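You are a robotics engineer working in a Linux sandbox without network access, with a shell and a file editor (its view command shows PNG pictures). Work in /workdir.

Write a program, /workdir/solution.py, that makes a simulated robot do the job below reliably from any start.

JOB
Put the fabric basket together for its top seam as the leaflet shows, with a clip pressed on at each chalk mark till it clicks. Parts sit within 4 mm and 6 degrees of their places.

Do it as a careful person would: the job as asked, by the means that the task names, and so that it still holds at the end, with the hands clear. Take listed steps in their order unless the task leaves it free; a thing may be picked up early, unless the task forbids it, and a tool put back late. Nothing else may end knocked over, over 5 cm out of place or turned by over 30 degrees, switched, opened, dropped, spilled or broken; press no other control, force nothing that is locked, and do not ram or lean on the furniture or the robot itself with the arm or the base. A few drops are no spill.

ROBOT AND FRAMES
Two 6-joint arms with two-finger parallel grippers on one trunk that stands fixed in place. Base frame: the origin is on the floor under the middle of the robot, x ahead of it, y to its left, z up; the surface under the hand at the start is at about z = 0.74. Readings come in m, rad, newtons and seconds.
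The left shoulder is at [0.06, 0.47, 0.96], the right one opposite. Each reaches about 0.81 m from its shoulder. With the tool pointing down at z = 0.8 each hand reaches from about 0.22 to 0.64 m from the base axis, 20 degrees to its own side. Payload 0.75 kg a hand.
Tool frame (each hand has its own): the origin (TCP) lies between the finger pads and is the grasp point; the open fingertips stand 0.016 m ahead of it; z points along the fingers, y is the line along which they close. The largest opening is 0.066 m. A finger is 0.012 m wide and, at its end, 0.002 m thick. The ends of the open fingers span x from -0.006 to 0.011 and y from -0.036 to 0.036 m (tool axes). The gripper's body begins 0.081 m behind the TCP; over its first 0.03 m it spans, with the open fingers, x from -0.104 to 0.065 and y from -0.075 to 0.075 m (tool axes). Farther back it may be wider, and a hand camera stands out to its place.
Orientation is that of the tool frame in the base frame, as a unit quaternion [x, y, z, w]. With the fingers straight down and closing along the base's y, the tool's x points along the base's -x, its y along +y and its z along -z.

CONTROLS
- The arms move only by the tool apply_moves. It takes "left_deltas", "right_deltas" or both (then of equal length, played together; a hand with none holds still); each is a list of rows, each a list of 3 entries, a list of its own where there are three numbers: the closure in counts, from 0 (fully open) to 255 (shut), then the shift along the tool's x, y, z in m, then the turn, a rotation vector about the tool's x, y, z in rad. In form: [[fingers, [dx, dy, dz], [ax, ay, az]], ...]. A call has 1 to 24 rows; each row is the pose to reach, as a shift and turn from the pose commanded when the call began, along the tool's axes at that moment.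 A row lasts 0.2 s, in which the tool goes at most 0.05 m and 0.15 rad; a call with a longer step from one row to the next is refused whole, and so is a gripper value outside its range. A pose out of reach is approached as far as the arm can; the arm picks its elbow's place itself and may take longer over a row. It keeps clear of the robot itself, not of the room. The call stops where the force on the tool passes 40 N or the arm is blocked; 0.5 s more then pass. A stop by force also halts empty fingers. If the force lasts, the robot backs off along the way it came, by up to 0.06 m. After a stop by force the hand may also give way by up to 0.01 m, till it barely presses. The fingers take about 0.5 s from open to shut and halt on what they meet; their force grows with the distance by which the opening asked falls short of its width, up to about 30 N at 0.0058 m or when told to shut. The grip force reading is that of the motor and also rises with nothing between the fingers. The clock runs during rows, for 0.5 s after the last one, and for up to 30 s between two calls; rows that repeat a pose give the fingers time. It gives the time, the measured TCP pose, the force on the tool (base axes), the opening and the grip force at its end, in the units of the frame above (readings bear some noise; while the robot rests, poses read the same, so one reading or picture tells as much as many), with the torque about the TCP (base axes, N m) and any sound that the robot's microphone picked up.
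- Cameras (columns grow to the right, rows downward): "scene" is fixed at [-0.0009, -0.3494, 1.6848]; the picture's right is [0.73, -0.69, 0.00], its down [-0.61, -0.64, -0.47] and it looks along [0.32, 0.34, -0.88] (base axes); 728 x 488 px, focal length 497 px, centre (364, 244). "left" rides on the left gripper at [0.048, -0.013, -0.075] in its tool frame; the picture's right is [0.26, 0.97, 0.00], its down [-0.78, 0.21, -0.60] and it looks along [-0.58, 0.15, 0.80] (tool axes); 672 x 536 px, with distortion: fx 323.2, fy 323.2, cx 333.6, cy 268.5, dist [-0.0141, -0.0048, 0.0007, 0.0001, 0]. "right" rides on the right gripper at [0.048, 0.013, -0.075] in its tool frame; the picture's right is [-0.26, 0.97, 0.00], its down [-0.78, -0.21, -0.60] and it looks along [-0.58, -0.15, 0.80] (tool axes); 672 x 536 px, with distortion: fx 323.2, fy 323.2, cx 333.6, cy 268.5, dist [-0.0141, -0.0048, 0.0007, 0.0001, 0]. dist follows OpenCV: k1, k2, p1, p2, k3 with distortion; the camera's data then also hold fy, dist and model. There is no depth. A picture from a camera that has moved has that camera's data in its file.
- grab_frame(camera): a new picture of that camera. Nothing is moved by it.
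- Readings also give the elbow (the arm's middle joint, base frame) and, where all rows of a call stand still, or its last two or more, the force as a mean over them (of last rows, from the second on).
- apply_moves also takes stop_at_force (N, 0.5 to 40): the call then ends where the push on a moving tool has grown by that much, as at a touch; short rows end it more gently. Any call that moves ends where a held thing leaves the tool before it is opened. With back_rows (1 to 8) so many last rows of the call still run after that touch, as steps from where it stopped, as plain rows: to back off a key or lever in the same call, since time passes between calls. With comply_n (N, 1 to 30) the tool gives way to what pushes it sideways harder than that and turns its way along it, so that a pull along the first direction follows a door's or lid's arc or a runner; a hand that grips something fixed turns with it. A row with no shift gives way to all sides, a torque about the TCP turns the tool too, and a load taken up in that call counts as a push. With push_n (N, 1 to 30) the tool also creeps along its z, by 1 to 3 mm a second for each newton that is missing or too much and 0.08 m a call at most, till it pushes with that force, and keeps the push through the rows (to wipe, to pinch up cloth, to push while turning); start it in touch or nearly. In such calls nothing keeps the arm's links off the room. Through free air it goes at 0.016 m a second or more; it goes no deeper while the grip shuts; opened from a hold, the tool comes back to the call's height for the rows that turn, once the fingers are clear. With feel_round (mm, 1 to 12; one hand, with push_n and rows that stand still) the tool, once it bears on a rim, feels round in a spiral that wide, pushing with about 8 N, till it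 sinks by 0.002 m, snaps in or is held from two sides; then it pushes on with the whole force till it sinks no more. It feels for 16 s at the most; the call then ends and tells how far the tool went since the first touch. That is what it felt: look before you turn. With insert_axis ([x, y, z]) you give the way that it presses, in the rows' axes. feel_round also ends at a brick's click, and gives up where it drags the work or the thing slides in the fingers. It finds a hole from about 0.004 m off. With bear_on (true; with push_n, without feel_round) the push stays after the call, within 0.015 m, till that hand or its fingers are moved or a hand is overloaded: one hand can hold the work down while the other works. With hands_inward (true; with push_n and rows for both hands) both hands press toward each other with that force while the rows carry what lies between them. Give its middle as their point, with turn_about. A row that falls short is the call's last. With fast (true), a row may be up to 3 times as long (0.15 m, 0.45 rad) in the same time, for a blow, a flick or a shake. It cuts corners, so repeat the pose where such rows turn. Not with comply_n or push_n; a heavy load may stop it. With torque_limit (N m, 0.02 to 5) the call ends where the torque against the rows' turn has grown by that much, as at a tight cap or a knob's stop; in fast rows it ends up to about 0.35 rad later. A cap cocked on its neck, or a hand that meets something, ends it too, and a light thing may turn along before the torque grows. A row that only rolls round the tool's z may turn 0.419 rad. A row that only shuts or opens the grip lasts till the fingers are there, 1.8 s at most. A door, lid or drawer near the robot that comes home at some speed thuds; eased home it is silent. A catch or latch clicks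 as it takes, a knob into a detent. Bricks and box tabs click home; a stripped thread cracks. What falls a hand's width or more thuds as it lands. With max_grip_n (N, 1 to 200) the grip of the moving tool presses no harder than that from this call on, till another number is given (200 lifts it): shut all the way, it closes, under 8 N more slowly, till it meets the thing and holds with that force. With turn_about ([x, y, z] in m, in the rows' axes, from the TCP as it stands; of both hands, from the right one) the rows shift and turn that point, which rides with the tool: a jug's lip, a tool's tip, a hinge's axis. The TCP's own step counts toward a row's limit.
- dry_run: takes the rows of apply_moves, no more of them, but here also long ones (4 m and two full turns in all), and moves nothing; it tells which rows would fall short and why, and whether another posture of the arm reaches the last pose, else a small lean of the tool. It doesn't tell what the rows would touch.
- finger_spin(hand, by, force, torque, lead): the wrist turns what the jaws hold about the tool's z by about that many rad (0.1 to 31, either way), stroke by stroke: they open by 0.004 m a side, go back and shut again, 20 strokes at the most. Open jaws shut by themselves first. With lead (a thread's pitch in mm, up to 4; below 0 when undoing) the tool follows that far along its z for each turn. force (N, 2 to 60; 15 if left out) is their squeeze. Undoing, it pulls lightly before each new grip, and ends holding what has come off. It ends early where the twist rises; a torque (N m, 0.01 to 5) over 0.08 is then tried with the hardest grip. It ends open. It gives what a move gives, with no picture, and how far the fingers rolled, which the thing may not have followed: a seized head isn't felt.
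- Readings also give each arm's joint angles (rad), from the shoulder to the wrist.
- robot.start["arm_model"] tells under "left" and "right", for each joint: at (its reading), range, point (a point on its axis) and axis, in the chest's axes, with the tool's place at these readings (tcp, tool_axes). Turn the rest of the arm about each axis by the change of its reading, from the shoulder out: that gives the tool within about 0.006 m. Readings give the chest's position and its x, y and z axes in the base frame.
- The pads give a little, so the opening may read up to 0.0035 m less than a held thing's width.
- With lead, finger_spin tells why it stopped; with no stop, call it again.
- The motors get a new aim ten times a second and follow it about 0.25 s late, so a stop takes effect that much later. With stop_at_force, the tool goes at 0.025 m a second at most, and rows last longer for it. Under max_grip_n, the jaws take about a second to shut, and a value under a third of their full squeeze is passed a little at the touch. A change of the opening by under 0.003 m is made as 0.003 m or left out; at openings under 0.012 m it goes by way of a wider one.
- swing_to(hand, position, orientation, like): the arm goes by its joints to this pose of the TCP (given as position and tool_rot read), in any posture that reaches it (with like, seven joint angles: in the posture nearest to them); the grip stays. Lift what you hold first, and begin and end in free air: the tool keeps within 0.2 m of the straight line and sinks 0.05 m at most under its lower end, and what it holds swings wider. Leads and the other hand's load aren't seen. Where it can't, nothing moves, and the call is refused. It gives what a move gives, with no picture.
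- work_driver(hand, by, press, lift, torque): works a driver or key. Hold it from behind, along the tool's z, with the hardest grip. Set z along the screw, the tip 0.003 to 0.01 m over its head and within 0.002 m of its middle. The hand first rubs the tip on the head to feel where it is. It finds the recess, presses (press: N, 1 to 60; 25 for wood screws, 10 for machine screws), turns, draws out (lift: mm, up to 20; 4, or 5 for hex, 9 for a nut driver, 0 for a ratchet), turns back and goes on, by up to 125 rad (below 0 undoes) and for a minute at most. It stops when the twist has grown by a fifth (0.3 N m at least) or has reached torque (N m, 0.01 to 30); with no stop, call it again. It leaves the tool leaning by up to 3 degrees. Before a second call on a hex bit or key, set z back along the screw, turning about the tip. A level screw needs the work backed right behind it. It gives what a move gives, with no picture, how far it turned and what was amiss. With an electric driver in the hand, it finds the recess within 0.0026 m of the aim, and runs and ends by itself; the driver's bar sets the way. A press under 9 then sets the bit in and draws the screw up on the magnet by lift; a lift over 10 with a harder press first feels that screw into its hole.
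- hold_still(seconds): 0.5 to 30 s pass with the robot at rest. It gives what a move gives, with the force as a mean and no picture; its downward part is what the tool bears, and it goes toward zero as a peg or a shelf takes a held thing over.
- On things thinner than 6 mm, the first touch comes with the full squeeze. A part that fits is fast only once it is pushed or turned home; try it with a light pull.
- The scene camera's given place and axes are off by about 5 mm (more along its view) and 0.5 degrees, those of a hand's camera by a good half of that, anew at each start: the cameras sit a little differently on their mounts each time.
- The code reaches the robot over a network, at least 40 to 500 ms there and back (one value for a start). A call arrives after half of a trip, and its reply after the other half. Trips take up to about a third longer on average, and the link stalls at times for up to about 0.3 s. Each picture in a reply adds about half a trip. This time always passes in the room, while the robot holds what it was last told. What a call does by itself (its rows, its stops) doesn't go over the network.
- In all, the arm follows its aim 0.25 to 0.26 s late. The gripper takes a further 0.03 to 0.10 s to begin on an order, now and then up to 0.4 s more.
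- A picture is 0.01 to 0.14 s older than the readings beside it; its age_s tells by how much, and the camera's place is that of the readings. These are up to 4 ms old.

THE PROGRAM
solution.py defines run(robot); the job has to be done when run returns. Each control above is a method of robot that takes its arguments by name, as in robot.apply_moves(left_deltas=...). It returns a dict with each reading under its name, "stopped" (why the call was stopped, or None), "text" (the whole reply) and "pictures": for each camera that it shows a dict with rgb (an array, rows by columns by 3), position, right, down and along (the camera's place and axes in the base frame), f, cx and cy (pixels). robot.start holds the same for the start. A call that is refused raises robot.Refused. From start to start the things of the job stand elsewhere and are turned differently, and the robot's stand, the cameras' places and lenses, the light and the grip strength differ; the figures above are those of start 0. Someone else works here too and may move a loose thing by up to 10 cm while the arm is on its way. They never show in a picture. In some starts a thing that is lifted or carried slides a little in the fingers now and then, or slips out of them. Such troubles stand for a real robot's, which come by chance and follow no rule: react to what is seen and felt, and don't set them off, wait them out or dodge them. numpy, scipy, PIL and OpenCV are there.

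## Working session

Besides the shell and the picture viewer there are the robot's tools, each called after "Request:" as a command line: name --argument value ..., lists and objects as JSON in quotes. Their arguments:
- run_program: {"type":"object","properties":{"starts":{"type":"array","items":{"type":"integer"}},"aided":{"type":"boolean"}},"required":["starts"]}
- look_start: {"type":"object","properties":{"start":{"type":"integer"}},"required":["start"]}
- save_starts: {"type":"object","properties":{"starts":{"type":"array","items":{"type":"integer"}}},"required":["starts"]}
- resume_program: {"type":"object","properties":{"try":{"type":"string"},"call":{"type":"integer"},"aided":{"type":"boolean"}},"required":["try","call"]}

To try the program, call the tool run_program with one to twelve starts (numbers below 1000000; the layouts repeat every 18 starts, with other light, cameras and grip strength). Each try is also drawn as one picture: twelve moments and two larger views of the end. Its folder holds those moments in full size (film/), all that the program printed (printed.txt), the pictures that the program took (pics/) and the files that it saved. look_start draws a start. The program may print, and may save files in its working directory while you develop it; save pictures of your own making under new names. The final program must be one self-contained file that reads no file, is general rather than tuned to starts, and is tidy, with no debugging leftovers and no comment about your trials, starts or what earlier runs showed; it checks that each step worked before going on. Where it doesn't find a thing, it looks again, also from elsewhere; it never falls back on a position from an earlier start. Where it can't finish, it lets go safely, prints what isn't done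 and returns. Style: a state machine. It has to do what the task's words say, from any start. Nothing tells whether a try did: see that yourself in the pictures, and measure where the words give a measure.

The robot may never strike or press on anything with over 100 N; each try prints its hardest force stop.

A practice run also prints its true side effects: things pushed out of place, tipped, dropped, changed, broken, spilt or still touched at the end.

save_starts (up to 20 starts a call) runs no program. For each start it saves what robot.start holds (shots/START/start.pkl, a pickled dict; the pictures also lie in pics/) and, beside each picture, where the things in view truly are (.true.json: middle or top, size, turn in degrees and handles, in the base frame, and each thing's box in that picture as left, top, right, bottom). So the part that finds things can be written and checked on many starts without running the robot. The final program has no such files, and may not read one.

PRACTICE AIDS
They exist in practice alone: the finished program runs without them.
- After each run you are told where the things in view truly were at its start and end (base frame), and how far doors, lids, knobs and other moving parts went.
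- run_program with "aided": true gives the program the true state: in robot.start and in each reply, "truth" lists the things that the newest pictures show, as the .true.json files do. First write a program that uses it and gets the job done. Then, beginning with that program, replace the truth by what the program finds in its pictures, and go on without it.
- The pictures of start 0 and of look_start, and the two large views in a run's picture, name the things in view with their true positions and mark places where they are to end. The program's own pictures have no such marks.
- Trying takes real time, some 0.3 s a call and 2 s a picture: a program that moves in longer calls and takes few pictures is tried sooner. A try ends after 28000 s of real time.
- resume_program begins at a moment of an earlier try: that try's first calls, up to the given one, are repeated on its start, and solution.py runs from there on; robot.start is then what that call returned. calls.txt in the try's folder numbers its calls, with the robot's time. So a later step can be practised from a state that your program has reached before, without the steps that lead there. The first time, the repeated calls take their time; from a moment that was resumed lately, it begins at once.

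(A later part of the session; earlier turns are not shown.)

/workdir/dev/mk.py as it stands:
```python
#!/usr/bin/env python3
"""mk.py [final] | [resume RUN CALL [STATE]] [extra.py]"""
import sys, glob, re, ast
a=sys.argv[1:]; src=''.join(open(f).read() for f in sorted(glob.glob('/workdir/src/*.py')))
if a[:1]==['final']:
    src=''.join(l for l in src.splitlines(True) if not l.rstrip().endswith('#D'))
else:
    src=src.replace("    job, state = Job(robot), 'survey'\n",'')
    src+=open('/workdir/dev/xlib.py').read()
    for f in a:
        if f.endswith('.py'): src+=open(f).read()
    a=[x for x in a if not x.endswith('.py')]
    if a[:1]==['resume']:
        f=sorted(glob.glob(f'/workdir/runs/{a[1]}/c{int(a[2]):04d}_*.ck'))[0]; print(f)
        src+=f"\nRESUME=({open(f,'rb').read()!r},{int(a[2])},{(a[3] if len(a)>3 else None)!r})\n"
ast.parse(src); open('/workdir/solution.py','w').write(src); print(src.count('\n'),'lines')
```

View /workdir/v/a.png

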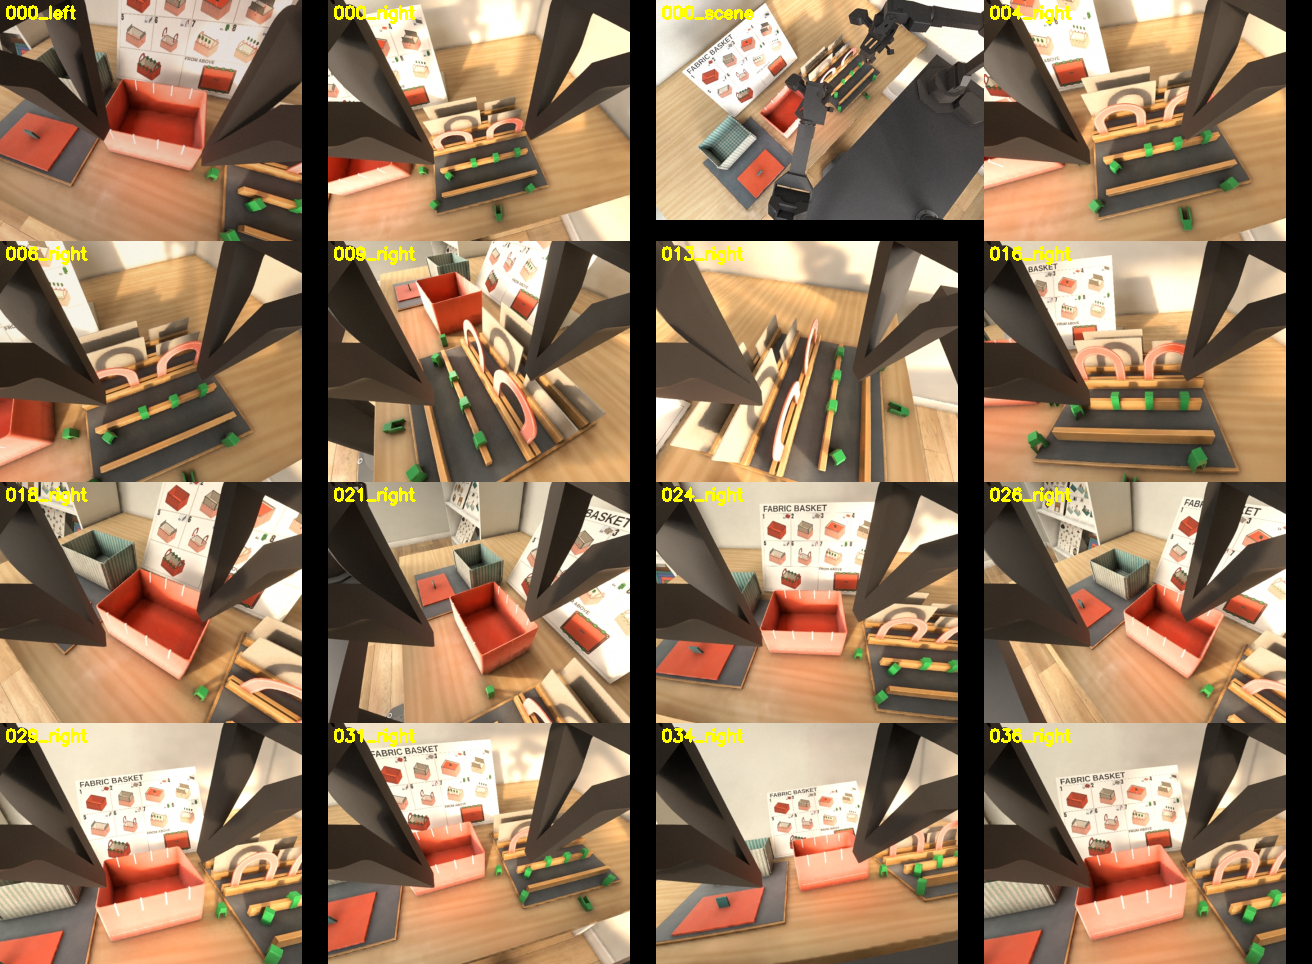

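```bash
cd /workdir && cat src/b_vision.py
```

```text
# ---------------------------------------------------------------- pictures

def ramp(x, low, high):
    return np.clip((x - low) / (high - low), 0, 1)


class Shot:
    """A picture with its camera model and soft colour classes."""

    def __init__(self, picture, camera=None, balance=(1, 1, 1)):
        self.rgb = picture['rgb'] * np.array(balance, np.float32)
        self.h, self.w = self.rgb.shape[:2]
        u, _, v = np.linalg.svd(np.column_stack([picture[k] for k in ('right', 'down', 'along')]))
        self.camera = camera or Pose(picture['position'], u @ v)
        self.f = np.array([picture['f'], picture.get('fy', picture['f'])])
        self.c = np.array([picture['cx'], picture['cy']]) - 0.5
        self.dist = np.array(picture.get('dist', np.zeros(5)), float)
        self.free = np.ones((self.h, self.w), np.float32)
        self.maps = {}

    def distort(self, x):
        k1, k2, p1, p2, k3 = self.dist
        a, b = x[..., 0], x[..., 1]
        r2 = np.minimum(a * a + b * b, 4.0)
        k = 1 + r2 * (k1 + r2 * (k2 + r2 * k3))
        return np.stack([a * k + 2 * p1 * a * b + p2 * (r2 + 2 * a * a),
                         b * k + p1 * (r2 + 2 * b * b) + 2 * p2 * a * b], -1)

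    def project(self, points):
        x = (points - self.camera.p) @ self.camera.R
        return self.distort(x[..., :2] / np.maximum(x[..., 2:], 1e-3)) * self.f + self.c

    def rays(self, pixels):
        seen = (np.asarray(pixels, float) - self.c) / self.f
        x = seen.copy()
        for _ in range(4):
            x += seen - self.distort(x)
        return unit(np.concatenate([x, np.ones_like(x[..., :1])], -1) @ self.camera.R.T)

    def on_level(self, pixels, z):
        d = self.rays(pixels)
        return self.camera.p + d * (z - self.camera.p[2]) / np.minimum(d[..., 2:], -1e-3)

    def sample(self, image, pixels):
        at = np.asarray(pixels, np.float32)
        rows = at.reshape(-1, at.shape[-2] if at.ndim > 2 else 1, 2)
        got = cv2.remap(image, rows, None, cv2.INTER_LINEAR, borderMode=cv2.BORDER_CONSTANT)
        return got.reshape(at.shape[:-1] + image.shape[2:])

    def uncovered(self, things):
        """The part of the picture that neither the fingers nor some things hide."""
        free = self.free.copy()
        for model, pose in things:
            for at in np.clip(self.project(pose(model.corners)), -2000, 2000):
                cv2.fillConvexPoly(free, cv2.convexHull(np.round(at).astype(np.int32)), 0)
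        return free

    def colour(self, name):
        if name not in self.maps:
            r, g, b = cv2.split(cv2.GaussianBlur(self.rgb, (0, 0), 0.7))
            top = np.maximum(np.maximum(r, g), b) + 8
            if name == 'red':
                m = ramp((r - g) / top, 0.16, 0.3) * ramp((g - b) / np.maximum(r - b, 1), 0.5, 0.3)
            elif name == 'deep red':
                m = self.colour('red') * ramp((r - g) / top, 0.15, 0.45)
            elif name == 'lit red':
                m = (r - g / 2) / 70
            elif name == 'pink':
                m = ramp((r + b - 2 * g) / top, -0.02, 0.2)
            elif name == 'green':
                m = ramp((g - r) / top, 0.02, 0.2) * ramp((g - b) / top, 0.06, 0.17)
            elif name == 'glare':
                m = ramp(np.minimum(r, b), 130, 190) * ramp((np.minimum(g, b) - r) / top, -0.08, -0.02)
            elif name == 'stripes':
                level = np.log(r + 15)
                slope = np.hypot(cv2.Sobel(level, -1, 1, 0), cv2.Sobel(level, -1, 0, 1))
                busy = cv2.medianBlur(np.clip(400 * slope, 0, 255).astype(np.uint8), 11)
                m = ramp(busy, 32.0, 70.0) * ramp(cv2.GaussianBlur((r - b) / top, (0, 0), 2), 0.27, 0.17)
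            elif name == 'felt':
                m = ramp((r - b) / top, 0.2, 0.05) * ramp(g / np.percentile(g[self.free > 0], 70), 0.85, 0.65)
            elif name == 'cool':
                m = ramp((r - g) / top, 0.4, 0.0)
            elif name == 'warm':
                m = ramp((r - b) / top, 0.0, 0.4)
            elif name == 'light':
                m = np.log(g + 12) / 1.2
            self.maps[name] = m.astype(np.float32)
        return self.maps[name]


CORNERS = np.array([[x, y, z] for x in (-0.5, 0.5) for y in (-0.5, 0.5) for z in (0, 1)])
BOX_EDGES = np.array([(a, b) for a in range(8) for b in range(a) if a ^ b in (1, 2, 4)])


class Model:
    """A rigid thing made of blocks (given in mm), with the outline samples that a camera may see of it."""

    def __init__(self, spacing=4.0):
        self.spacing = spacing
        self.blocks, self.rows = [], []

    def block(self, low, high, kind, rounding=0.0, outline='xyz', margin=0.0, spacing=None, place=Pose()):
        low, high, r = np.minimum(low, high), np.maximum(low, high), rounding
        self.blocks.append((place((low + high) / 2) / 1000, (high - low) / 2000, place.R, kind))
        for axis in ['xyz'.index(a) for a in outline]:
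            i, j = (axis + 1) % 3, (axis + 2) % 3
            for si in (-1, 1):
                for sj in (-1, 1):
                    a = np.zeros(3)
                    a[i] = high[i] - r if si > 0 else low[i] + r
                    a[j] = high[j] - r if sj > 0 else low[j] + r
                    b = a.copy()
                    a[axis], b[axis] = low[axis] + r + margin, high[axis] - r - margin
                    self.edge(place(a), place(b), si * place.R[:, i], sj * place.R[:, j], r, kind, spacing)
        return self

    def edge(self, a, b, n1, n2, r, kind, spacing=None):
        """An edge between faces with the normals n1 and n2, rounded with radius r about a-b."""
        a, b = np.array(a, float), np.array(b, float)
        n = max(1, int(round(np.linalg.norm(b - a) / (spacing or self.spacing))))
        for s in (np.arange(n) + 0.5) / n:
            self.rows.append(((a + s * (b - a)) / 1000, unit(b - a), n1, n2, r / 1000, kind))

    def done(self):
        self.P, self.T, self.N1, self.N2, self.r, self.of = (np.array(c) for c in zip(*self.rows))
        self.middle, self.half, self.axes, self.kind = (np.array(c) for c in zip(*self.blocks))
        spans = (2 * CORNERS - [0, 0, 1]) * self.half[:, None]
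        self.corners = self.middle[:, None] + spans @ self.axes.transpose(0, 2, 1)
        self.bounds = np.array([self.corners.min((0, 1)), self.corners.max((0, 1))])
        return self

    def hit(self, origin, d):
        """Distance to, and kind of, the first block along each ray."""
        start = np.einsum('bi,bij->bj', origin - self.middle, self.axes)
        way = (d @ self.axes).transpose(1, 0, 2)
        inv = 1 / np.where(np.abs(way) < 1e-9, 1e-9, way)
        t1, t2 = (-self.half - start) * inv, (self.half - start) * inv
        near, far = np.minimum(t1, t2).max(2), np.maximum(t1, t2).min(2)
        near = np.where((near < far) & (near > 0), near, np.inf)
        first = near.argmin(1)
        depth = near[np.arange(len(d)), first]
        return depth, np.where(np.isfinite(depth), self.kind[first], '')

    def depth_in(self, points):
        """How deep each point lies in the model; outside, minus its distance."""
        d = np.abs(((points[None] - self.middle[:, None]) @ self.axes)) - self.half[:, None]
        return -(np.linalg.norm(np.maximum(d, 0), axis=2) + np.minimum(d.max(2), 0)).min(0)


# What tells the inner side of an outline from its outer side: a colour class and its sign.
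CONTRAST = {('red', ''): ('red', 1), ('red', 'cloth'): ('cool', -1), ('red', 'gap'): ('light', 1),
            ('chalk', 'red'): ('cool', 1), ('chalk', 'rim'): ('cool', 1), ('rim', ''): ('lit red', 1),
            ('cloth', ''): (None, 0), ('cloth', 'red'): ('cool', 1),
            ('cloth', 'gap'): ('light', 1), ('tab', 'red'): ('cool', 1), ('green', ''): ('green', 1),
            ('card', ''): (None, 0), ('card', 'red'): ('cool', 1), ('card', 'wood'): ('warm', -1),
            ('card', 'gap'): ('light', 1), ('card', 'felt'): ('light', 1),
            ('strap', ''): ('pink', 1), ('strap', 'red'): (None, 0),
            ('wood', 'felt'): ('warm', 1), ('felt', 'wood'): ('warm', -1)}


def outline(shot, model, pose, others=()):
    """The visible outline samples: model points, picture places, outward normals, contrasts."""
    eye = pose.inv()(shot.camera.p)
    view = unit(model.P - eye)
    rim = (view * model.N1).sum(1) * (view * model.N2).sum(1) < 0
    T, r, of = model.T[rim], model.r[rim], model.of[rim]
    out = unit(np.cross(T, view[rim]))
    out *= np.sign((out * (model.N1 + model.N2)[rim]).sum(1))[:, None]
    P = model.P[rim] + r[:, None] * out
    if len(P) == 0:
        return P, P[:, :2], P[:, :2], []
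    at = shot.project(pose(P))
    along = shot.project(pose(P + 0.001 * T)) - at
    normal = unit(along[:, ::-1] * [1, -1])
    normal *= np.sign((normal * (shot.project(pose(P + 0.001 * out)) - at)).sum(1))[:, None]
    depth = np.linalg.norm(P - eye, axis=1)
    keep = (shot.sample(shot.free, at) > 0.99) & (np.linalg.norm(along, axis=1) > 0.05 / depth)
    keep &= (pose(P) - shot.camera.p) @ shot.camera.R[:, 2] > 0.02
    P, of, at, normal, depth, out, r = (x[keep] for x in (P, of, at, normal, depth, out, r))
    sides = []
    for offset in (-0.0003 + 0 * r, 0.0004 + 0.42 * r + 0.002 * depth):
        rays = unit(pose(P + offset[:, None] * out) - shot.camera.p)
        best, kind = np.full(len(P), np.inf), np.full(len(P), '', 'U8')
        for thing, place in ((model, pose),) + tuple(others):
            t, k = thing.hit(place.inv()(shot.camera.p), rays @ place.R)
            kind, best = np.where(t < best, k, kind), np.minimum(t, best)
        sides.append((best, kind))
    (near, inner), (beside, outer) = sides
    rules = [CONTRAST.get((a, b), CONTRAST.get((a, '')) if a != b else None) for a, b in zip(of, outer)]
    keep = (inner == of) & (near > depth - 0.02) & (beside > depth - 0.004)
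    keep &= np.array([x is not None for x in rules], bool)
    return P[keep], at[keep], normal[keep], [x for x, k in zip(rules, keep) if k]


def edge_scores(shot, at, normal, rules, reach):
    """Along each sample's normal, in half pixels: the offsets, how well an edge fits there, and the colours."""
    s = np.arange(-reach - 3, reach + 3.25, 0.5)
    tangent = normal[:, ::-1] * [1, -1]
    lines = [at[:, None] + s[None, :, None] * normal[:, None] + k * tangent[:, None] for k in (-1, 0, 1)]
    rgb = sum(shot.sample(shot.rgb, x) for x in lines) / 3
    a, b = rgb[:, 5:-7], rgb[:, 7:-5]
    change = np.linalg.norm(b - a, axis=2) / (0.5 * (a + b).max(2) + 25)
    score = np.tanh(4 * change) + 0.3 * np.minimum(change, 1)
    for name in {r[0] for r in rules} - {None}:
        rows = np.array([r[0] == name for r in rules])
        sign = np.array([r[1] for r in rules])[rows, None]
        m = sum(shot.sample(shot.colour(name), x[rows]) for x in lines) / 3
        drop = sign * (m[:, 2:-10] + m[:, 4:-8] - m[:, 8:-4] - m[:, 10:-2]) / 2
        score[rows] = score[rows] * 0.6 * ramp(drop, -0.15, 0.3) + 0.5 * ramp(drop, 0, 0.9)
    return s[6:-6], score * (shot.sample(shot.free, lines[1])[:, 6:-6] > 0.99), rgb


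def find_edges(shot, at, normal, rules, reach):
    """For each sample, the offset of the best edge along its normal, and how clear that edge is."""
    s, score, rgb = edge_scores(shot, at, normal, rules, reach)
    best = (score * np.exp(-0.5 * (s / (1.2 * reach)) ** 2)).argmax(1)
    rows = np.arange(len(at))
    clear = score[rows, best] * (best > 0) * (best < len(s) - 1)
    window = rgb[rows[:, None], best[:, None] + np.arange(13)]
    across = unit(window[:, 9:12].mean(1) - window[:, 1:4].mean(1))
    slope = np.maximum((np.diff(window, axis=1) * across[:, None]).sum(2), 0) ** 2 + 1e-6
    place = (np.arange(12) - 5.5) / 2
    offset = np.zeros(len(at))
    for _ in range(3):
        weight = slope * np.exp(-0.5 * ((place - offset[:, None]) / 1.3) ** 2)
        offset = (weight * place).sum(1) / weight.sum(1)
    return s[best] + offset, clear


def best_shift(s, score, J, middle, spread):
    """The small move that puts the most samples on edges at once, by a narrowing random search."""
    chance = np.random.default_rng(0)
    cover = np.linalg.inv(J.T @ J / len(J) / (0.4 * s[-1]) ** 2 + np.diag(spread ** -2))
    x, rows = np.zeros(6), np.arange(len(J))
    for _ in range(9):
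        tries = x + chance.standard_normal((500, 6)) @ np.linalg.cholesky(cover).T
        tries[0] = x
        blur = np.clip(0.35 * np.sqrt(((J @ cover) * J).sum(1).mean()), 0.5, 4)
        wide = cv2.dilate(score, np.ones((1, 2 * int(blur) + 1)))
        soft = np.pad(cv2.GaussianBlur(wide, (0, 1), blur, sigmaY=0.1), ((0, 0), (1, 1)))
        cells = np.clip(np.round(2 * (tries @ J.T - s[0])).astype(int) + 1, 0, len(s) + 1)
        merit = 0.6 * soft[rows, cells].sum(1) - 0.5 * (((tries - middle) / spread) ** 2).sum(1)
        elite = tries[np.argsort(-merit)[:20]]
        x = 0.5 * (elite[0] + elite.mean(0))
        cover = 0.2 * cover + 0.8 * (elite - x).T @ (elite - x) / len(elite)
    return x


class Fit:
    """A fitted pose, with the share and number of the outline samples that lie on edges."""

    def __init__(self, pose, share=0.0, count=0):
        self.pose, self.share, self.count = pose, share, count

    def merit(self, penalty=2.0):
        """The samples that lie on edges, less a multiple of those that don't."""
        return self.count * (1 + penalty - penalty / self.share) if self.count else -np.inf


def fit_outline(shot, model, pose, spread, reaches=(14, 6), others=(), anchor=None, pivot=(0, 0, 0)):
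    """Moves a model until its outline lies on the picture's edges.

    spread: how far it may plausibly lie from the anchor, along (m) and about (rad) its own axes at the pivot.
    reaches: the widths (pixels) of the searches before the fine fit.
    """
    centre, spread = Pose(pivot), np.array(spread, float)
    anchor = (anchor or pose) * centre
    result = Fit(pose)

    def slopes():
        now = shot.project(pose(P))
        ways = list(np.eye(3)) + [np.cross(e, P - centre.p) for e in np.eye(3)]
        off = (pose * centre).inv() * anchor
        J = np.stack([((shot.project(pose(P + 1e-5 * d)) - now) * normal).sum(1) / 1e-5 for d in ways], 1)
        return now, J, np.r_[off.p, turn_of(off.R)]

    for stage, reach in enumerate(tuple(reaches) + (2.5, 2)):
        P, at, normal, rules = outline(shot, model, pose, others)
        if len(P) < 8:
            return Fit(pose)
        if stage < len(reaches):
            s, score, _ = edge_scores(shot, at, normal, rules, reach)
            x = best_shift(s, score.astype(np.float32), *slopes()[1:], spread)
            pose = pose * centre * Pose(x[:3], turn(x[3:])) * centre.inv()
            continue
        offset, clear = find_edges(shot, at, normal, rules, reach)
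        goal = at + offset[:, None] * normal
        trust = ramp(clear, 0.1, 0.5)
        for width in (2.0, 1.3, 0.9, 0.7):
            now, J, middle = slopes()
            miss = ((goal - now) * normal).sum(1)
            weight = trust / (1 + (miss / width) ** 2) ** 2 / (0.5 + width) ** 2
            x = np.linalg.solve(J.T @ (J * weight[:, None]) + np.diag(spread ** -2),
                                J.T @ (weight * miss) + middle / spread ** 2)
            pose = pose * centre * Pose(x[:3], turn(x[3:])) * centre.inv()
        good = (np.abs(miss) < 1.2) & (trust > 0.3)
        result = Fit(pose, good.mean(), int(good.sum()))
        result.debug = (now, goal, good, P, miss, normal)  #D
    return result


def box_sums(shot, images, size, places, level):
    """Sums of quarter-size images over the silhouettes of an upright box at many places (x, y, yaw), in m2."""
    c = CORNERS * size
    cos, sin = np.cos(places[:, 2:]), np.sin(places[:, 2:])
    corners = np.stack([places[:, :1] + cos * c[:, 0] - sin * c[:, 1], places[:, 1:2] + sin * c[:, 0] + cos * c[:, 1],
                        level + c[:, 2] + 0 * cos], -1)
    depth = (corners - shot.camera.p) @ shot.camera.R[:, 2]
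    at = (shot.project(corners) / 4).astype(np.float32)
    h, w = images[0].shape
    top, bottom = np.clip(at[..., 1].min(1), 0, h - 0.01), np.clip(at[..., 1].max(1), 0, h - 0.01)
    rows = top[:, None] + (bottom - top)[:, None] * np.linspace(0.04, 0.96, 12, dtype=np.float32)
    a, b = at[:, BOX_EDGES[:, 0], None], at[:, BOX_EDGES[:, 1], None]
    t = (rows[:, None] - a[..., 1]) / (b[..., 1] - a[..., 1] + 1e-4)
    x, crossed = a[..., 0] + t * (b[..., 0] - a[..., 0]), (t >= 0) & (t <= 1)
    left = np.clip(np.where(crossed, x, w).min(1), 0, w).round().astype(int)
    right = np.maximum(np.clip(np.where(crossed, x, 0).max(1), 0, w).round().astype(int), left)
    scale = (bottom - top) * (4 * depth.mean(1) / shot.f[0]) ** 2 * (depth.min(1) > 0.03)
    totals = [np.pad(image.cumsum(1), ((0, 0), (1, 0))) for image in images]
    return [(total[rows.astype(int), right] - total[rows.astype(int), left]).mean(1) * scale for total in totals]


def search_box(shot, colour, size, level, around, reach=0.22, count=3):
    """The likeliest places of an upright box of some colour, within reach of a point."""
    size, halo = np.array(size), np.array([0.04, 0.04, 0.03])
    images = [cv2.resize(m, None, fx=0.25, fy=0.25, interpolation=cv2.INTER_AREA)
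              for m in (shot.colour(colour) * shot.free, shot.free)]

    def merit(places):
        inside, area = box_sums(shot, images, size, places, level)
        wide, = box_sums(shot, images[:1], size + halo, places, level - 0.015)
        return inside - 0.4 * area - 0.5 * (wide - inside)

    def grid(xs, yaws):
        return np.stack(np.meshgrid(xs, xs, yaws), -1).reshape(-1, 3)

    places = grid(np.arange(-reach, reach + 0.01, 0.025), rad(np.arange(0, 180, 22.5))) + [around[0], around[1], 0]
    merits, found = merit(places), []
    for _ in range(count):
        best = places[merits.argmax()]
        merits[(np.hypot(*(places - best)[:, :2].T) < 0.06) & (np.abs(wrap(places[:, 2] - best[2], np.pi)) < 0.6)] = -1
        for step in (0.008, 0.003):
            near = best + grid(np.arange(-2, 3) * step, np.arange(-2, 3) * step * 15)
            best = near[merit(near).argmax()]
        found.append(flat(best[0], best[1], level, best[2]))
    return found


class Patch:
    """A picture around a point, as evidence for a green thing: 1 for, -1 against, 0 where it may be hidden."""

    def __init__(self, shot, point, per_mm, others=()):
        self.shot, self.point, self.half = shot, point, int(50 * per_mm)
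        self.reach = int(27 * per_mm)
        distance = np.linalg.norm(point - shot.camera.p)
        self.step = shot.f[0] / ((point - shot.camera.p) @ shot.camera.R[:, 2]) / 1000 / per_mm
        self.centre = shot.project(point)
        cells = np.arange(-self.half, self.half + 1)
        at = self.centre + self.step * np.stack(np.meshgrid(cells, cells), -1)
        self.green = shot.sample(shot.colour('green'), at)
        seen = shot.sample(shot.free, at) * (1 - 0.8 * shot.sample(shot.colour('glare'), at))
        rays = shot.rays(at[::3, ::3])
        for model, pose in others:
            depth, _ = model.hit(pose.inv()(shot.camera.p), rays.reshape(-1, 3) @ pose.R)
            level = shot.camera.p[2] + depth * rays[..., 2].ravel()
            hidden = ((depth < distance + 0.004) & (level > point[2] - 0.012)).reshape(rays.shape[:2])
            seen = seen * (1 - cv2.resize(cv2.dilate(hidden.astype(np.float32), np.ones((2, 2))), seen.shape))
        self.evidence = (self.green - (1 - self.green) * seen).astype(np.float32)
        self.area = per_mm ** -2

    def silhouette(self, model, pose, half):
        mask = np.zeros((2 * half + 1,) * 2, np.uint8)
        for at in (self.shot.project(pose(model.corners)) - self.centre) / self.step + half:
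            cv2.fillConvexPoly(mask, cv2.convexHull(np.round(8 * at).astype(np.int32)), 1, cv2.LINE_8, 3)
        return mask.astype(np.float32)

    def scores(self, model, poses, shifts, slack):
        """The evidence (mm2) inside the silhouette, for each pose and each shift of it; slack is in cells."""
        at = (self.shot.project(self.point + shifts) - self.centre) / self.step + self.half - self.reach
        masks = (self.silhouette(model, pose, self.reach) for pose in poses)
        sums = (cv2.matchTemplate(self.evidence, mask, cv2.TM_CCORR) for mask in masks)
        return self.area * np.array([self.shot.sample(cv2.dilate(s, np.ones((2 * slack + 1,) * 2)), at) for s in sums])

    def overlap(self, model, pose):
        """The share of the silhouette and of the green just around it on which both agree."""
        mask = self.silhouette(model, pose, self.half)
        near = cv2.dilate(mask, np.ones((self.reach // 3,) * 2))
        both = (mask * self.green).sum()
        return both / ((mask * np.abs(self.evidence)).sum() + ((near - mask) * self.green).sum() + 30 / self.area)


def best_match(patches, model, poses, shifts, slack=0, bonus=0.0):
    """The pose, shifted, whose silhouettes agree best with all patches, and its number."""
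    scores = sum(patch.scores(model, poses, shifts, slack) for patch in patches) + bonus
    i, j = np.unravel_index(scores.argmax(), scores.shape)
    return poses[i].shifted(shifts[j]), i


def lattice(reach, step, a=(1, 0, 0), b=(0, 1, 0)):
    s = np.arange(-reach, reach + step / 2, step)
    return (s[:, None, None] * a + s[None, :, None] * b).reshape(-1, 3)
```

```bash
cd /workdir && python3 dev/mk.py && cat src/c_models.py | head -120; cat runs/056_start6367/calls.txt | sed -n 25,75p | tr '\n' ';'
```

```text
2259 lines


# ---------------------------------------------------------------- the parts (mm, origin under the middle)

TABLE, BOARD, RAIL, MAT, RIM = 0.74, 0.748, 0.753, 0.748, 0.1
MARKS = (-63, -21, 21, 63)
CLIP_RAILS, SLOTS = (-108, -48), (12, 66, 116)


def add_shell(m):
    m.block((-94, -69, 0), (94, 69, 4), 'red', outline='')
    for s in (-1, 1):
        m.block((-92, s * 70, 0.4), (92, s * 67, 100), 'red', 1.4, 'x', 5)
        m.block((s * 95, -67, 0.4), (s * 92, 67, 100), 'red', 1.4, 'y', 5)
        for x in MARKS:
            m.block((x - 1.35, s * 70.4, 72), (x + 1.35, s * 66.6, 100.4), 'chalk', spacing=3)
        for t in (-1, 1):
            m.edge((s * 88.7, t * 63.7, 6), (s * 88.7, t * 63.7, 94), (s, 0, 0), (0, t, 0), 6.3, 'red')
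    return m


def mouth_model():
    """The inner edge of the shell's rim, and the chalk marks on it."""
    m = Model()
    for yaw, along, out in ((0, 87, 68.5), (180, 87, 68.5), (90, 62, 93.5), (270, 62, 93.5)):
        wall = flat(0, 0, 98.6, rad(yaw))
        m.block((-along - 5, out - 1.5, -1.4), (along + 5, out + 1.5, 1.4), 'rim', outline='', place=wall)
        m.edge(wall((-along, out, 0)), wall((along, out, 0)),
               wall.R @ [0, -0.1, 1], wall.R @ [0, -0.1, -1], 1.4, 'rim', 3)
    for x, s in product(MARKS, (-1, 1)):
        m.block((x - 1.35, s * 70.4, 97), (x + 1.35, s * 66.6, 100.4), 'chalk', outline='y', spacing=1.3)
    return m.done()


def add_lining(m, z=0, ribs='xyz'):
    m.block((-87, -62, z), (87, 62, z + 3), 'cloth', outline='')
    for s in (-1, 1):
        m.block((-87, s * 63.5, z), (87, s * 61, z + 96), 'cloth', 1.1, 'x', 9)
        m.block((s * 88.5, -62, z), (s * 86, 62, z + 96), 'cloth', 1.1, 'y', 9)
        for t in (-1, 1):
            m.block((s * 86.5, t * 63.5, z + 5), (s * 78.5, t * 66.5, z + 94), 'cloth', 1, ribs)
            m.block((s * 88.5, t * 61.5, z + 5), (s * 91.5, t * 53.5, z + 94), 'cloth', 1, ribs)
    return m


def add_pad(m):
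    m.block((-83.5, -58.5, 0), (83.5, 58.5, 4), 'red', 1.5, 'xy', 3)
    return m.block((-13, -2, 4), (13, 2, 34), 'tab', 1, spacing=2)


def basket_model(padded):
    m = add_lining(add_shell(Model()), 4, 'xy')
    for s in (-1, 1):
        m.block((-92, s * 67, 4), (92, s * 63.5, 94), 'gap', outline='')
        m.block((s * 92, -67, 4), (s * 88.5, 67, 94), 'gap', outline='')
    if padded:
        m.block((-83.5, -58.5, 7), (83.5, 58.5, 11), 'red', outline='')
    return m.done()


def rack_model():
    m = Model(8).block((-142.5, -142.5, 0), (142.5, 142.5, 7.9), 'wood', outline='')
    m.block((-140.3, -140.3, 7.9), (140.3, 140.3, 8), 'felt', outline='xy', margin=3)
    for x in CLIP_RAILS:
        m.block((x - 4.2, -119.5, 8), (x + 4.2, 119.5, 32), 'wood', 0.6, 'xyz', 1.5)
    for x in SLOTS:
        for s in (-1, 1):
            m.block((x + s * 1.7, -140, 8), (x + s * 9, 140, 30), 'wood', 0.6, 'y', 2)
    return m.done()


def card_model(length, height):
    return Model(2.5).block((-length / 2, -1, 0), (length / 2, 1, height), 'card', 0.2, margin=0.5).done()


def handle_model():
    m = Model(2.5)
    for s in (-1, 1):
        m.block((s * 32, -1, 0), (s * 52, 1, 52), 'strap', 0.2, 'z', 0.5)
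        for t in (-1, 1):
            m.edge((s * 33, t * 0.8, 0.2), (s * 51, t * 0.8, 0.2), (0, t, 0), (0, 0, -1), 0.2, 'strap')
    for a in rad(np.arange(-85, 90, 10)):
        m.block((-4.6, -1, 32), (4.6, 1, 52), 'strap', 0.2, 'x', 1.5, 3.5, Pose([0, 0, 52], ry(a)))
    return m.done()


def clip_model():
    m = Model(1.5).block((-7, -6, 19), (7, 6, 33), 'green', 0.1).block((-7, -7, 19), (7, 7, 22.75), 'green', 0.1, 'z')
    for s in (-1, 1):
        m.block((-7, s * 5.5, 3), (7, s * 8, 21), 'green', 0.1, 'xz')
        m.block((-7, s * 6.7, 0), (7, s * 8, 3), 'green', 0.1)
    return m.done()


SHELL, LINING, PAD = add_shell(Model()).done(), add_lining(Model()).done(), add_pad(Model()).done()
MOUTH, LINED, BASKET = mouth_model(), basket_model(False), basket_model(True)
RACK, CLIP, HANDLE = rack_model(), clip_model(), handle_model()
LONG_CARD, SHORT_CARD = card_model(154, 92), card_model(104, 58)


def obstacle(*blocks):
    m = Model().block(*blocks[0], 'solid', outline='z', spacing=1000)
    for low, high in blocks[1:]:
        m.block(low, high, 'solid', outline='')
    return m.done()


WALLS = ([((-95, s * 61, 0), (95, s * 71, 100)) for s in (-1, 1)]
         + [((s * 86, -70, 0), (s * 95, 70, 100)) for s in (-1, 1)])
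BASKET_BULK = obstacle(((-95, -70, 0), (95, 70, 11)), ((-15, -4, 0), (15, 4, 42)), *WALLS)
HANDLE_BULK = obstacle(((-52, -3, 0), (52, 3, 82)), ((-38, -3, 0), (38, 3, 104)))
CLIP_BULK, SPOT_BULK = obstacle(((-7, -8, 0), (7, 8, 33))), obstacle(((-14, -14, 0), (14, 14, 43)))
SHELL_BULK, MAT_BULK = obstacle(*WALLS), obstacle(((-260, -180, 0), (260, 180, 110)))
HAND_BULK = obstacle(((-106, -76, -230), (66, 76, 16)))
SIDE_WALL = obstacle(((-600, -700, 0), (600, -432, 800)))
PLATE = obstacle(((-400, -700, 0), (184, 700, 92))), flat(0, 0, TABLE)
STREWN_BULK = obstacle(((-200, -190, 0), (0, 230, 46)))


def rim_pattern(points):
25 58.3 s apply_moves;26 58.5 s grab_frame;27 61.9 s apply_moves;28 62.2 s grab_frame;29 65.0 s apply_moves;30 65.3 s grab_frame;31 67.1 s apply_moves;32 69.0 s apply_moves;33 69.3 s grab_frame;34 71.9 s apply_moves;35 74.3 s apply_moves;36 77.5 s apply_moves;37 79.1 s apply_moves;38 84.6 s apply_moves;39 85.1 s grab_frame;40 88.9 s apply_moves;41 91.3 s apply_moves;42 91.5 s grab_frame;43 94.3 s apply_moves;44 94.6 s grab_frame;45 97.9 s apply_moves;46 99.5 s apply_moves;47 101.6 s apply_moves;48 101.8 s grab_frame;49 104.3 s apply_moves;50 104.6 s grab_frame;51 108.1 s apply_moves;52 110.0 s apply_moves;53 111.2 s apply_moves;54 113.6 s apply_moves;55 115.9 s apply_moves;56 117.5 s apply_moves;57 119.7 s apply_moves;58 123.9 s apply_moves;59 124.2 s grab_frame;60 127.3 s apply_moves;61 132.3 s apply_moves;62 133.7 s apply_moves;63 136.1 s apply_moves;64 138.1 s apply_moves;65 142.5 s apply_moves;66 142.8 s grab_frame;67 149.3 s apply_moves;68 149.6 s grab_frame;69 156.7 s apply_moves;70 158.7 s apply_moves;71 159.0 s grab_frame;72 162.6 s apply_moves;73 162.9 s grab_frame;74 168.0 s apply_moves;75 168.4 s grab_frame;
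```

Request:
resume_program --try "056_start6443" --call 1 --aided true

```text
start 6443: the program crashed; ended at 4 s after 0 calls; force stops 0; side effects: none; picture: runs/057_start6443/film.png
truly, at the start (base frame, m): basket shell middle [0.485, 0.048, 0.79], turned -86.0 degrees; striped lining middle [0.562, 0.321, 0.796], turned -86.0 degrees; base pad middle [0.381, 0.315, 0.765], turned -88.0 degrees; long stiffener middle [0.573, -0.198, 0.794], turned -90.0 degrees; short stiffener middle [0.572, -0.35, 0.777], turned -90.0 degrees; basket handle middle [0.469, -0.188, 0.8], turned -90.0 degrees; long stiffener middle [0.523, -0.198, 0.794], turned -90.0 degrees; short stiffener middle [0.522, -0.35, 0.777], turned -90.0 degrees; basket handle middle [0.469, -0.332, 0.8], turned -90.0 degrees; binding clip middle [0.423, -0.09, 0.756], turned -5.0 degrees; binding clip middle [0.409, -0.23, 0.769], turned -90.0 degrees; binding clip middle [0.409, -0.29, 0.769], turned -90.0 degrees; binding clip middle [0.409, -0.35, 0.769], turned -90.0 degrees; binding clip middle [0.332, -0.121, 0.764], turned -142.0 degrees; binding clip middle [0.39, -0.161, 0.764], turned 41.0 degrees; binding clip middle [0.286, -0.263, 0.747], turned 120.0 degrees
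truly, at the end (base frame, m): basket shell middle [0.485, 0.048, 0.79], turned -86.0 degrees; striped lining middle [0.562, 0.321, 0.796], turned -86.0 degrees; base pad middle [0.381, 0.315, 0.765], turned -88.0 degrees; long stiffener middle [0.573, -0.198, 0.794], turned -90.0 degrees; short stiffener middle [0.572, -0.35, 0.777], turned -90.0 degrees; basket handle middle [0.469, -0.188, 0.8], turned -90.0 degrees; long stiffener middle [0.523, -0.198, 0.794], turned -90.0 degrees; short stiffener middle [0.522, -0.35, 0.777], turned -90.0 degrees; basket handle middle [0.469, -0.332, 0.8], turned -90.0 degrees; binding clip middle [0.423, -0.09, 0.756], turned -5.0 degrees; binding clip middle [0.409, -0.23, 0.769], turned -90.0 degrees; binding clip middle [0.409, -0.29, 0.769], turned -90.0 degrees; binding clip middle [0.409, -0.35, 0.769], turned -90.0 degrees; binding clip middle [0.332, -0.121, 0.764], turned -142.0 degrees; binding clip middle [0.39, -0.161, 0.764], turned 41.0 degrees; binding clip middle [0.286, -0.263, 0.747], turned 120.0 degrees
Traceback (most recent call last):
  File "solution.py", line 2185, in run
    job, state = dev_job(robot)  #D
                 ~~~~~~~^^^^^^^
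  File "solution.py", line 2254, in dev_job
    DEV['robot'] = Counting(robot); return Job(DEV['robot']), 'survey'
                                           ~~~^^^^^^^^^^^^^^
  File "solution.py", line 1351, in __init__
    self.left, self.right = self.scene.arms = [Arm(robot, side, self.scene) for side in ('left', 'right')]
                                               ~~~^^^^^^^^^^^^^^^^^^^^^^^^^
  File "solution.py", line 830, in __init__
    self.balance = white_balance(robot.start['pictures'][side], side)
                                 ~~~~~~~~~~~~~~~~~~~~~~~^^^^^^
KeyError: 'left'
```

Request:
run_program --starts '[6443,6367,6335]' --aided true

```text
start 6443: the program ran to its end; ended at 541 s after 232 calls; force stops 0; side effects: none; picture: runs/058_start6443/film.png
truly, at the start (base frame, m): basket shell middle [0.485, 0.048, 0.79], turned -86.0 degrees; striped lining middle [0.562, 0.321, 0.796], turned -86.0 degrees; base pad middle [0.381, 0.315, 0.765], turned -88.0 degrees; long stiffener middle [0.573, -0.198, 0.794], turned -90.0 degrees; short stiffener middle [0.572, -0.35, 0.777], turned -90.0 degrees; basket handle middle [0.469, -0.188, 0.8], turned -90.0 degrees; long stiffener middle [0.523, -0.198, 0.794], turned -90.0 degrees; short stiffener middle [0.522, -0.35, 0.777], turned -90.0 degrees; basket handle middle [0.469, -0.332, 0.8], turned -90.0 degrees; binding clip middle [0.423, -0.09, 0.756], turned -5.0 degrees; binding clip middle [0.409, -0.23, 0.769], turned -90.0 degrees; binding clip middle [0.409, -0.29, 0.769], turned -90.0 degrees; binding clip middle [0.409, -0.35, 0.769], turned -90.0 degrees; binding clip middle [0.332, -0.121, 0.764], turned -142.0 degrees; binding clip middle [0.39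, -0.161, 0.764], turned 41.0 degrees; binding clip middle [0.286, -0.263, 0.747], turned 120.0 degrees
truly, at the end (base frame, m): basket shell middle [0.485, 0.048, 0.79], turned -86.0 degrees; striped lining middle [0.562, 0.321, 0.796], turned -86.0 degrees; base pad middle [0.381, 0.315, 0.765], turned -88.0 degrees; long stiffener middle [0.573, -0.198, 0.794], turned -90.0 degrees; short stiffener middle [0.572, -0.35, 0.777], turned -90.0 degrees; basket handle middle [0.469, -0.188, 0.8], turned -90.0 degrees; long stiffener middle [0.523, -0.198, 0.794], turned -90.0 degrees; short stiffener middle [0.522, -0.35, 0.777], turned -90.0 degrees; basket handle middle [0.469, -0.332, 0.8], turned -90.0 degrees; binding clip middle [0.423, -0.09, 0.756], turned -5.0 degrees; binding clip middle [0.409, -0.23, 0.769], turned -90.0 degrees; binding clip middle [0.409, -0.29, 0.769], turned -90.0 degrees; binding clip middle [0.409, -0.35, 0.769], turned -90.0 degrees; binding clip middle [0.332, -0.121, 0.764], turned -142.0 degrees; binding clip middle [0.39, -0.161, 0.764], turned 41.0 degrees; binding clip middle [0.286, -0.263, 0.747], turned 120.0 degrees
Setback in survey: the shell is not found
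Setback in survey: the shell is not found
Setback in survey: the shell is not found
Setback in survey: the shell is not found
Setback in survey: the shell is not found
Setback in survey: the shell is not found
Setback in survey: the shell is not found
Setback in survey: the shell is not found
Setback in survey: the shell is not found
Not done: lining, pad, long stiffener, long stiffener, short stiffener, short stiffener, handle, handle, clip, clip, clip, clip, clip, clip, clip, clip

start 6367: the program ran to its end; ended at 1387 s after 645 calls; force stops 0; side effects: none; picture: runs/058_start6367/film.png
truly, at the start (base frame, m): basket shell middle [0.445, 0.053, 0.79], turned -98.0 degrees; striped lining middle [0.557, 0.411, 0.796], turned 9.0 degrees; base pad middle [0.373, 0.385, 0.765], turned -96.0 degrees; long stiffener middle [0.573, -0.198, 0.794], turned -90.0 degrees; short stiffener middle [0.572, -0.35, 0.777], turned -90.0 degrees; basket handle middle [0.469, -0.188, 0.8], turned -90.0 degrees; long stiffener middle [0.523, -0.198, 0.794], turned -90.0 degrees; short stiffener middle [0.522, -0.35, 0.777], turned -90.0 degrees; basket handle middle [0.469, -0.332, 0.8], turned -90.0 degrees; binding clip middle [0.372, -0.136, 0.764], turned 142.0 degrees; binding clip middle [0.436, -0.202, 0.764], turned -77.0 degrees; binding clip middle [0.409, -0.29, 0.769], turned -90.0 degrees; binding clip middle [0.349, -0.443, 0.747], turned -76.0 degrees; binding clip middle [0.328, -0.127, 0.764], turned -141.0 degrees; binding clip middle [0.325, -0.242, 0.764], turned 32.0 degrees; binding clip middle [0.288, -0.312, 0.749], turned -86.0 degrees
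truly, at the end (base frame, m): basket shell middle [0.517, -0.527, 0.79], turned 175.0 degrees; striped lining middle [0.517, -0.527, 0.792], turned 175.0 degrees; base pad middle [0.515, -0.528, 0.765], turned -5.0 degrees; long stiffener middle [0.512, -0.592, 0.79], turned 175.0 degrees; short stiffener middle [0.427, -0.519, 0.773], turned -95.0 degrees; basket handle middle [0.427, -0.519, 0.854], turned -95.0 degrees; long stiffener middle [0.522, -0.462, 0.79], turned -5.0 degrees; basket handle middle [0.606, -0.534, 0.854], turned -95.0 degrees; binding clip middle [0.543, -0.464, 0.838], turned 176.0 degrees; binding clip middle [0.46, -0.457, 0.838], turned 175.0 degrees; binding clip middle [0.533, -0.594, 0.838], turned 175.0 degrees; binding clip middle [0.449, -0.587, 0.838], turned -5.0 degrees; binding clip middle [0.585, -0.467, 0.838], turned 175.0 degrees; binding clip middle [0.501, -0.461, 0.838], turned -5.0 degrees; binding clip middle [0.575, -0.597, 0.838], turned 175.0 degrees; binding clip middle [0.491, -0.59, 0.838], turned 175.0 degrees

start 6335: the program ran to its end; ended at 1210 s after 598 calls; force stops 0; side effects: none; picture: runs/058_start6335/film.png
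truly, at the start (base frame, m): basket shell middle [0.485, 0.047, 0.79], turned -86.0 degrees; striped lining middle [0.562, 0.321, 0.796], turned -86.0 degrees; base pad middle [0.381, 0.315, 0.765], turned -88.0 degrees; long stiffener middle [0.573, -0.198, 0.794], turned -90.0 degrees; short stiffener middle [0.572, -0.35, 0.777], turned -90.0 degrees; basket handle middle [0.469, -0.188, 0.8], turned -90.0 degrees; long stiffener middle [0.523, -0.198, 0.794], turned -90.0 degrees; short stiffener middle [0.522, -0.35, 0.777], turned -90.0 degrees; basket handle middle [0.469, -0.332, 0.8], turned -90.0 degrees; binding clip middle [0.423, -0.09, 0.756], turned -5.0 degrees; binding clip middle [0.409, -0.23, 0.769], turned -90.0 degrees; binding clip middle [0.409, -0.29, 0.769], turned -90.0 degrees; binding clip middle [0.409, -0.35, 0.769], turned -90.0 degrees; binding clip middle [0.332, -0.121, 0.764], turned -142.0 degrees; binding clip middle [0.39, -0.161, 0.764], turned 41.0 degrees; binding clip middle [0.286, -0.263, 0.747], turned 120.0 degrees
truly, at the end (base frame, m): basket shell middle [0.447, -0.526, 0.79], turned 179.0 degrees; striped lining middle [0.447, -0.525, 0.792], turned 178.0 degrees; base pad middle [0.446, -0.526, 0.765], turned -1.0 degrees; long stiffener middle [0.446, -0.591, 0.79], turned 178.0 degrees; basket handle middle [0.358, -0.523, 0.854], turned -92.0 degrees; long stiffener middle [0.449, -0.461, 0.79], turned -1.0 degrees; basket handle middle [0.536, -0.529, 0.854], turned -91.0 degrees; binding clip middle [0.512, -0.462, 0.838], turned 179.0 degrees; binding clip middle [0.386, -0.459, 0.838], turned 178.0 degrees; binding clip middle [0.467, -0.591, 0.838], turned 178.0 degrees; binding clip middle [0.47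, -0.461, 0.838], turned 178.0 degrees; binding clip middle [0.428, -0.46, 0.838], turned -1.0 degrees; binding clip middle [0.509, -0.592, 0.838], turned 178.0 degrees; binding clip middle [0.425, -0.59, 0.838], turned -2.0 degrees; basket parts board middle [0.457, 0.318, 0.744], turned -88.0 degrees; basket parts board middle [0.454, -0.26, 0.756], turned -90.0 degrees
```

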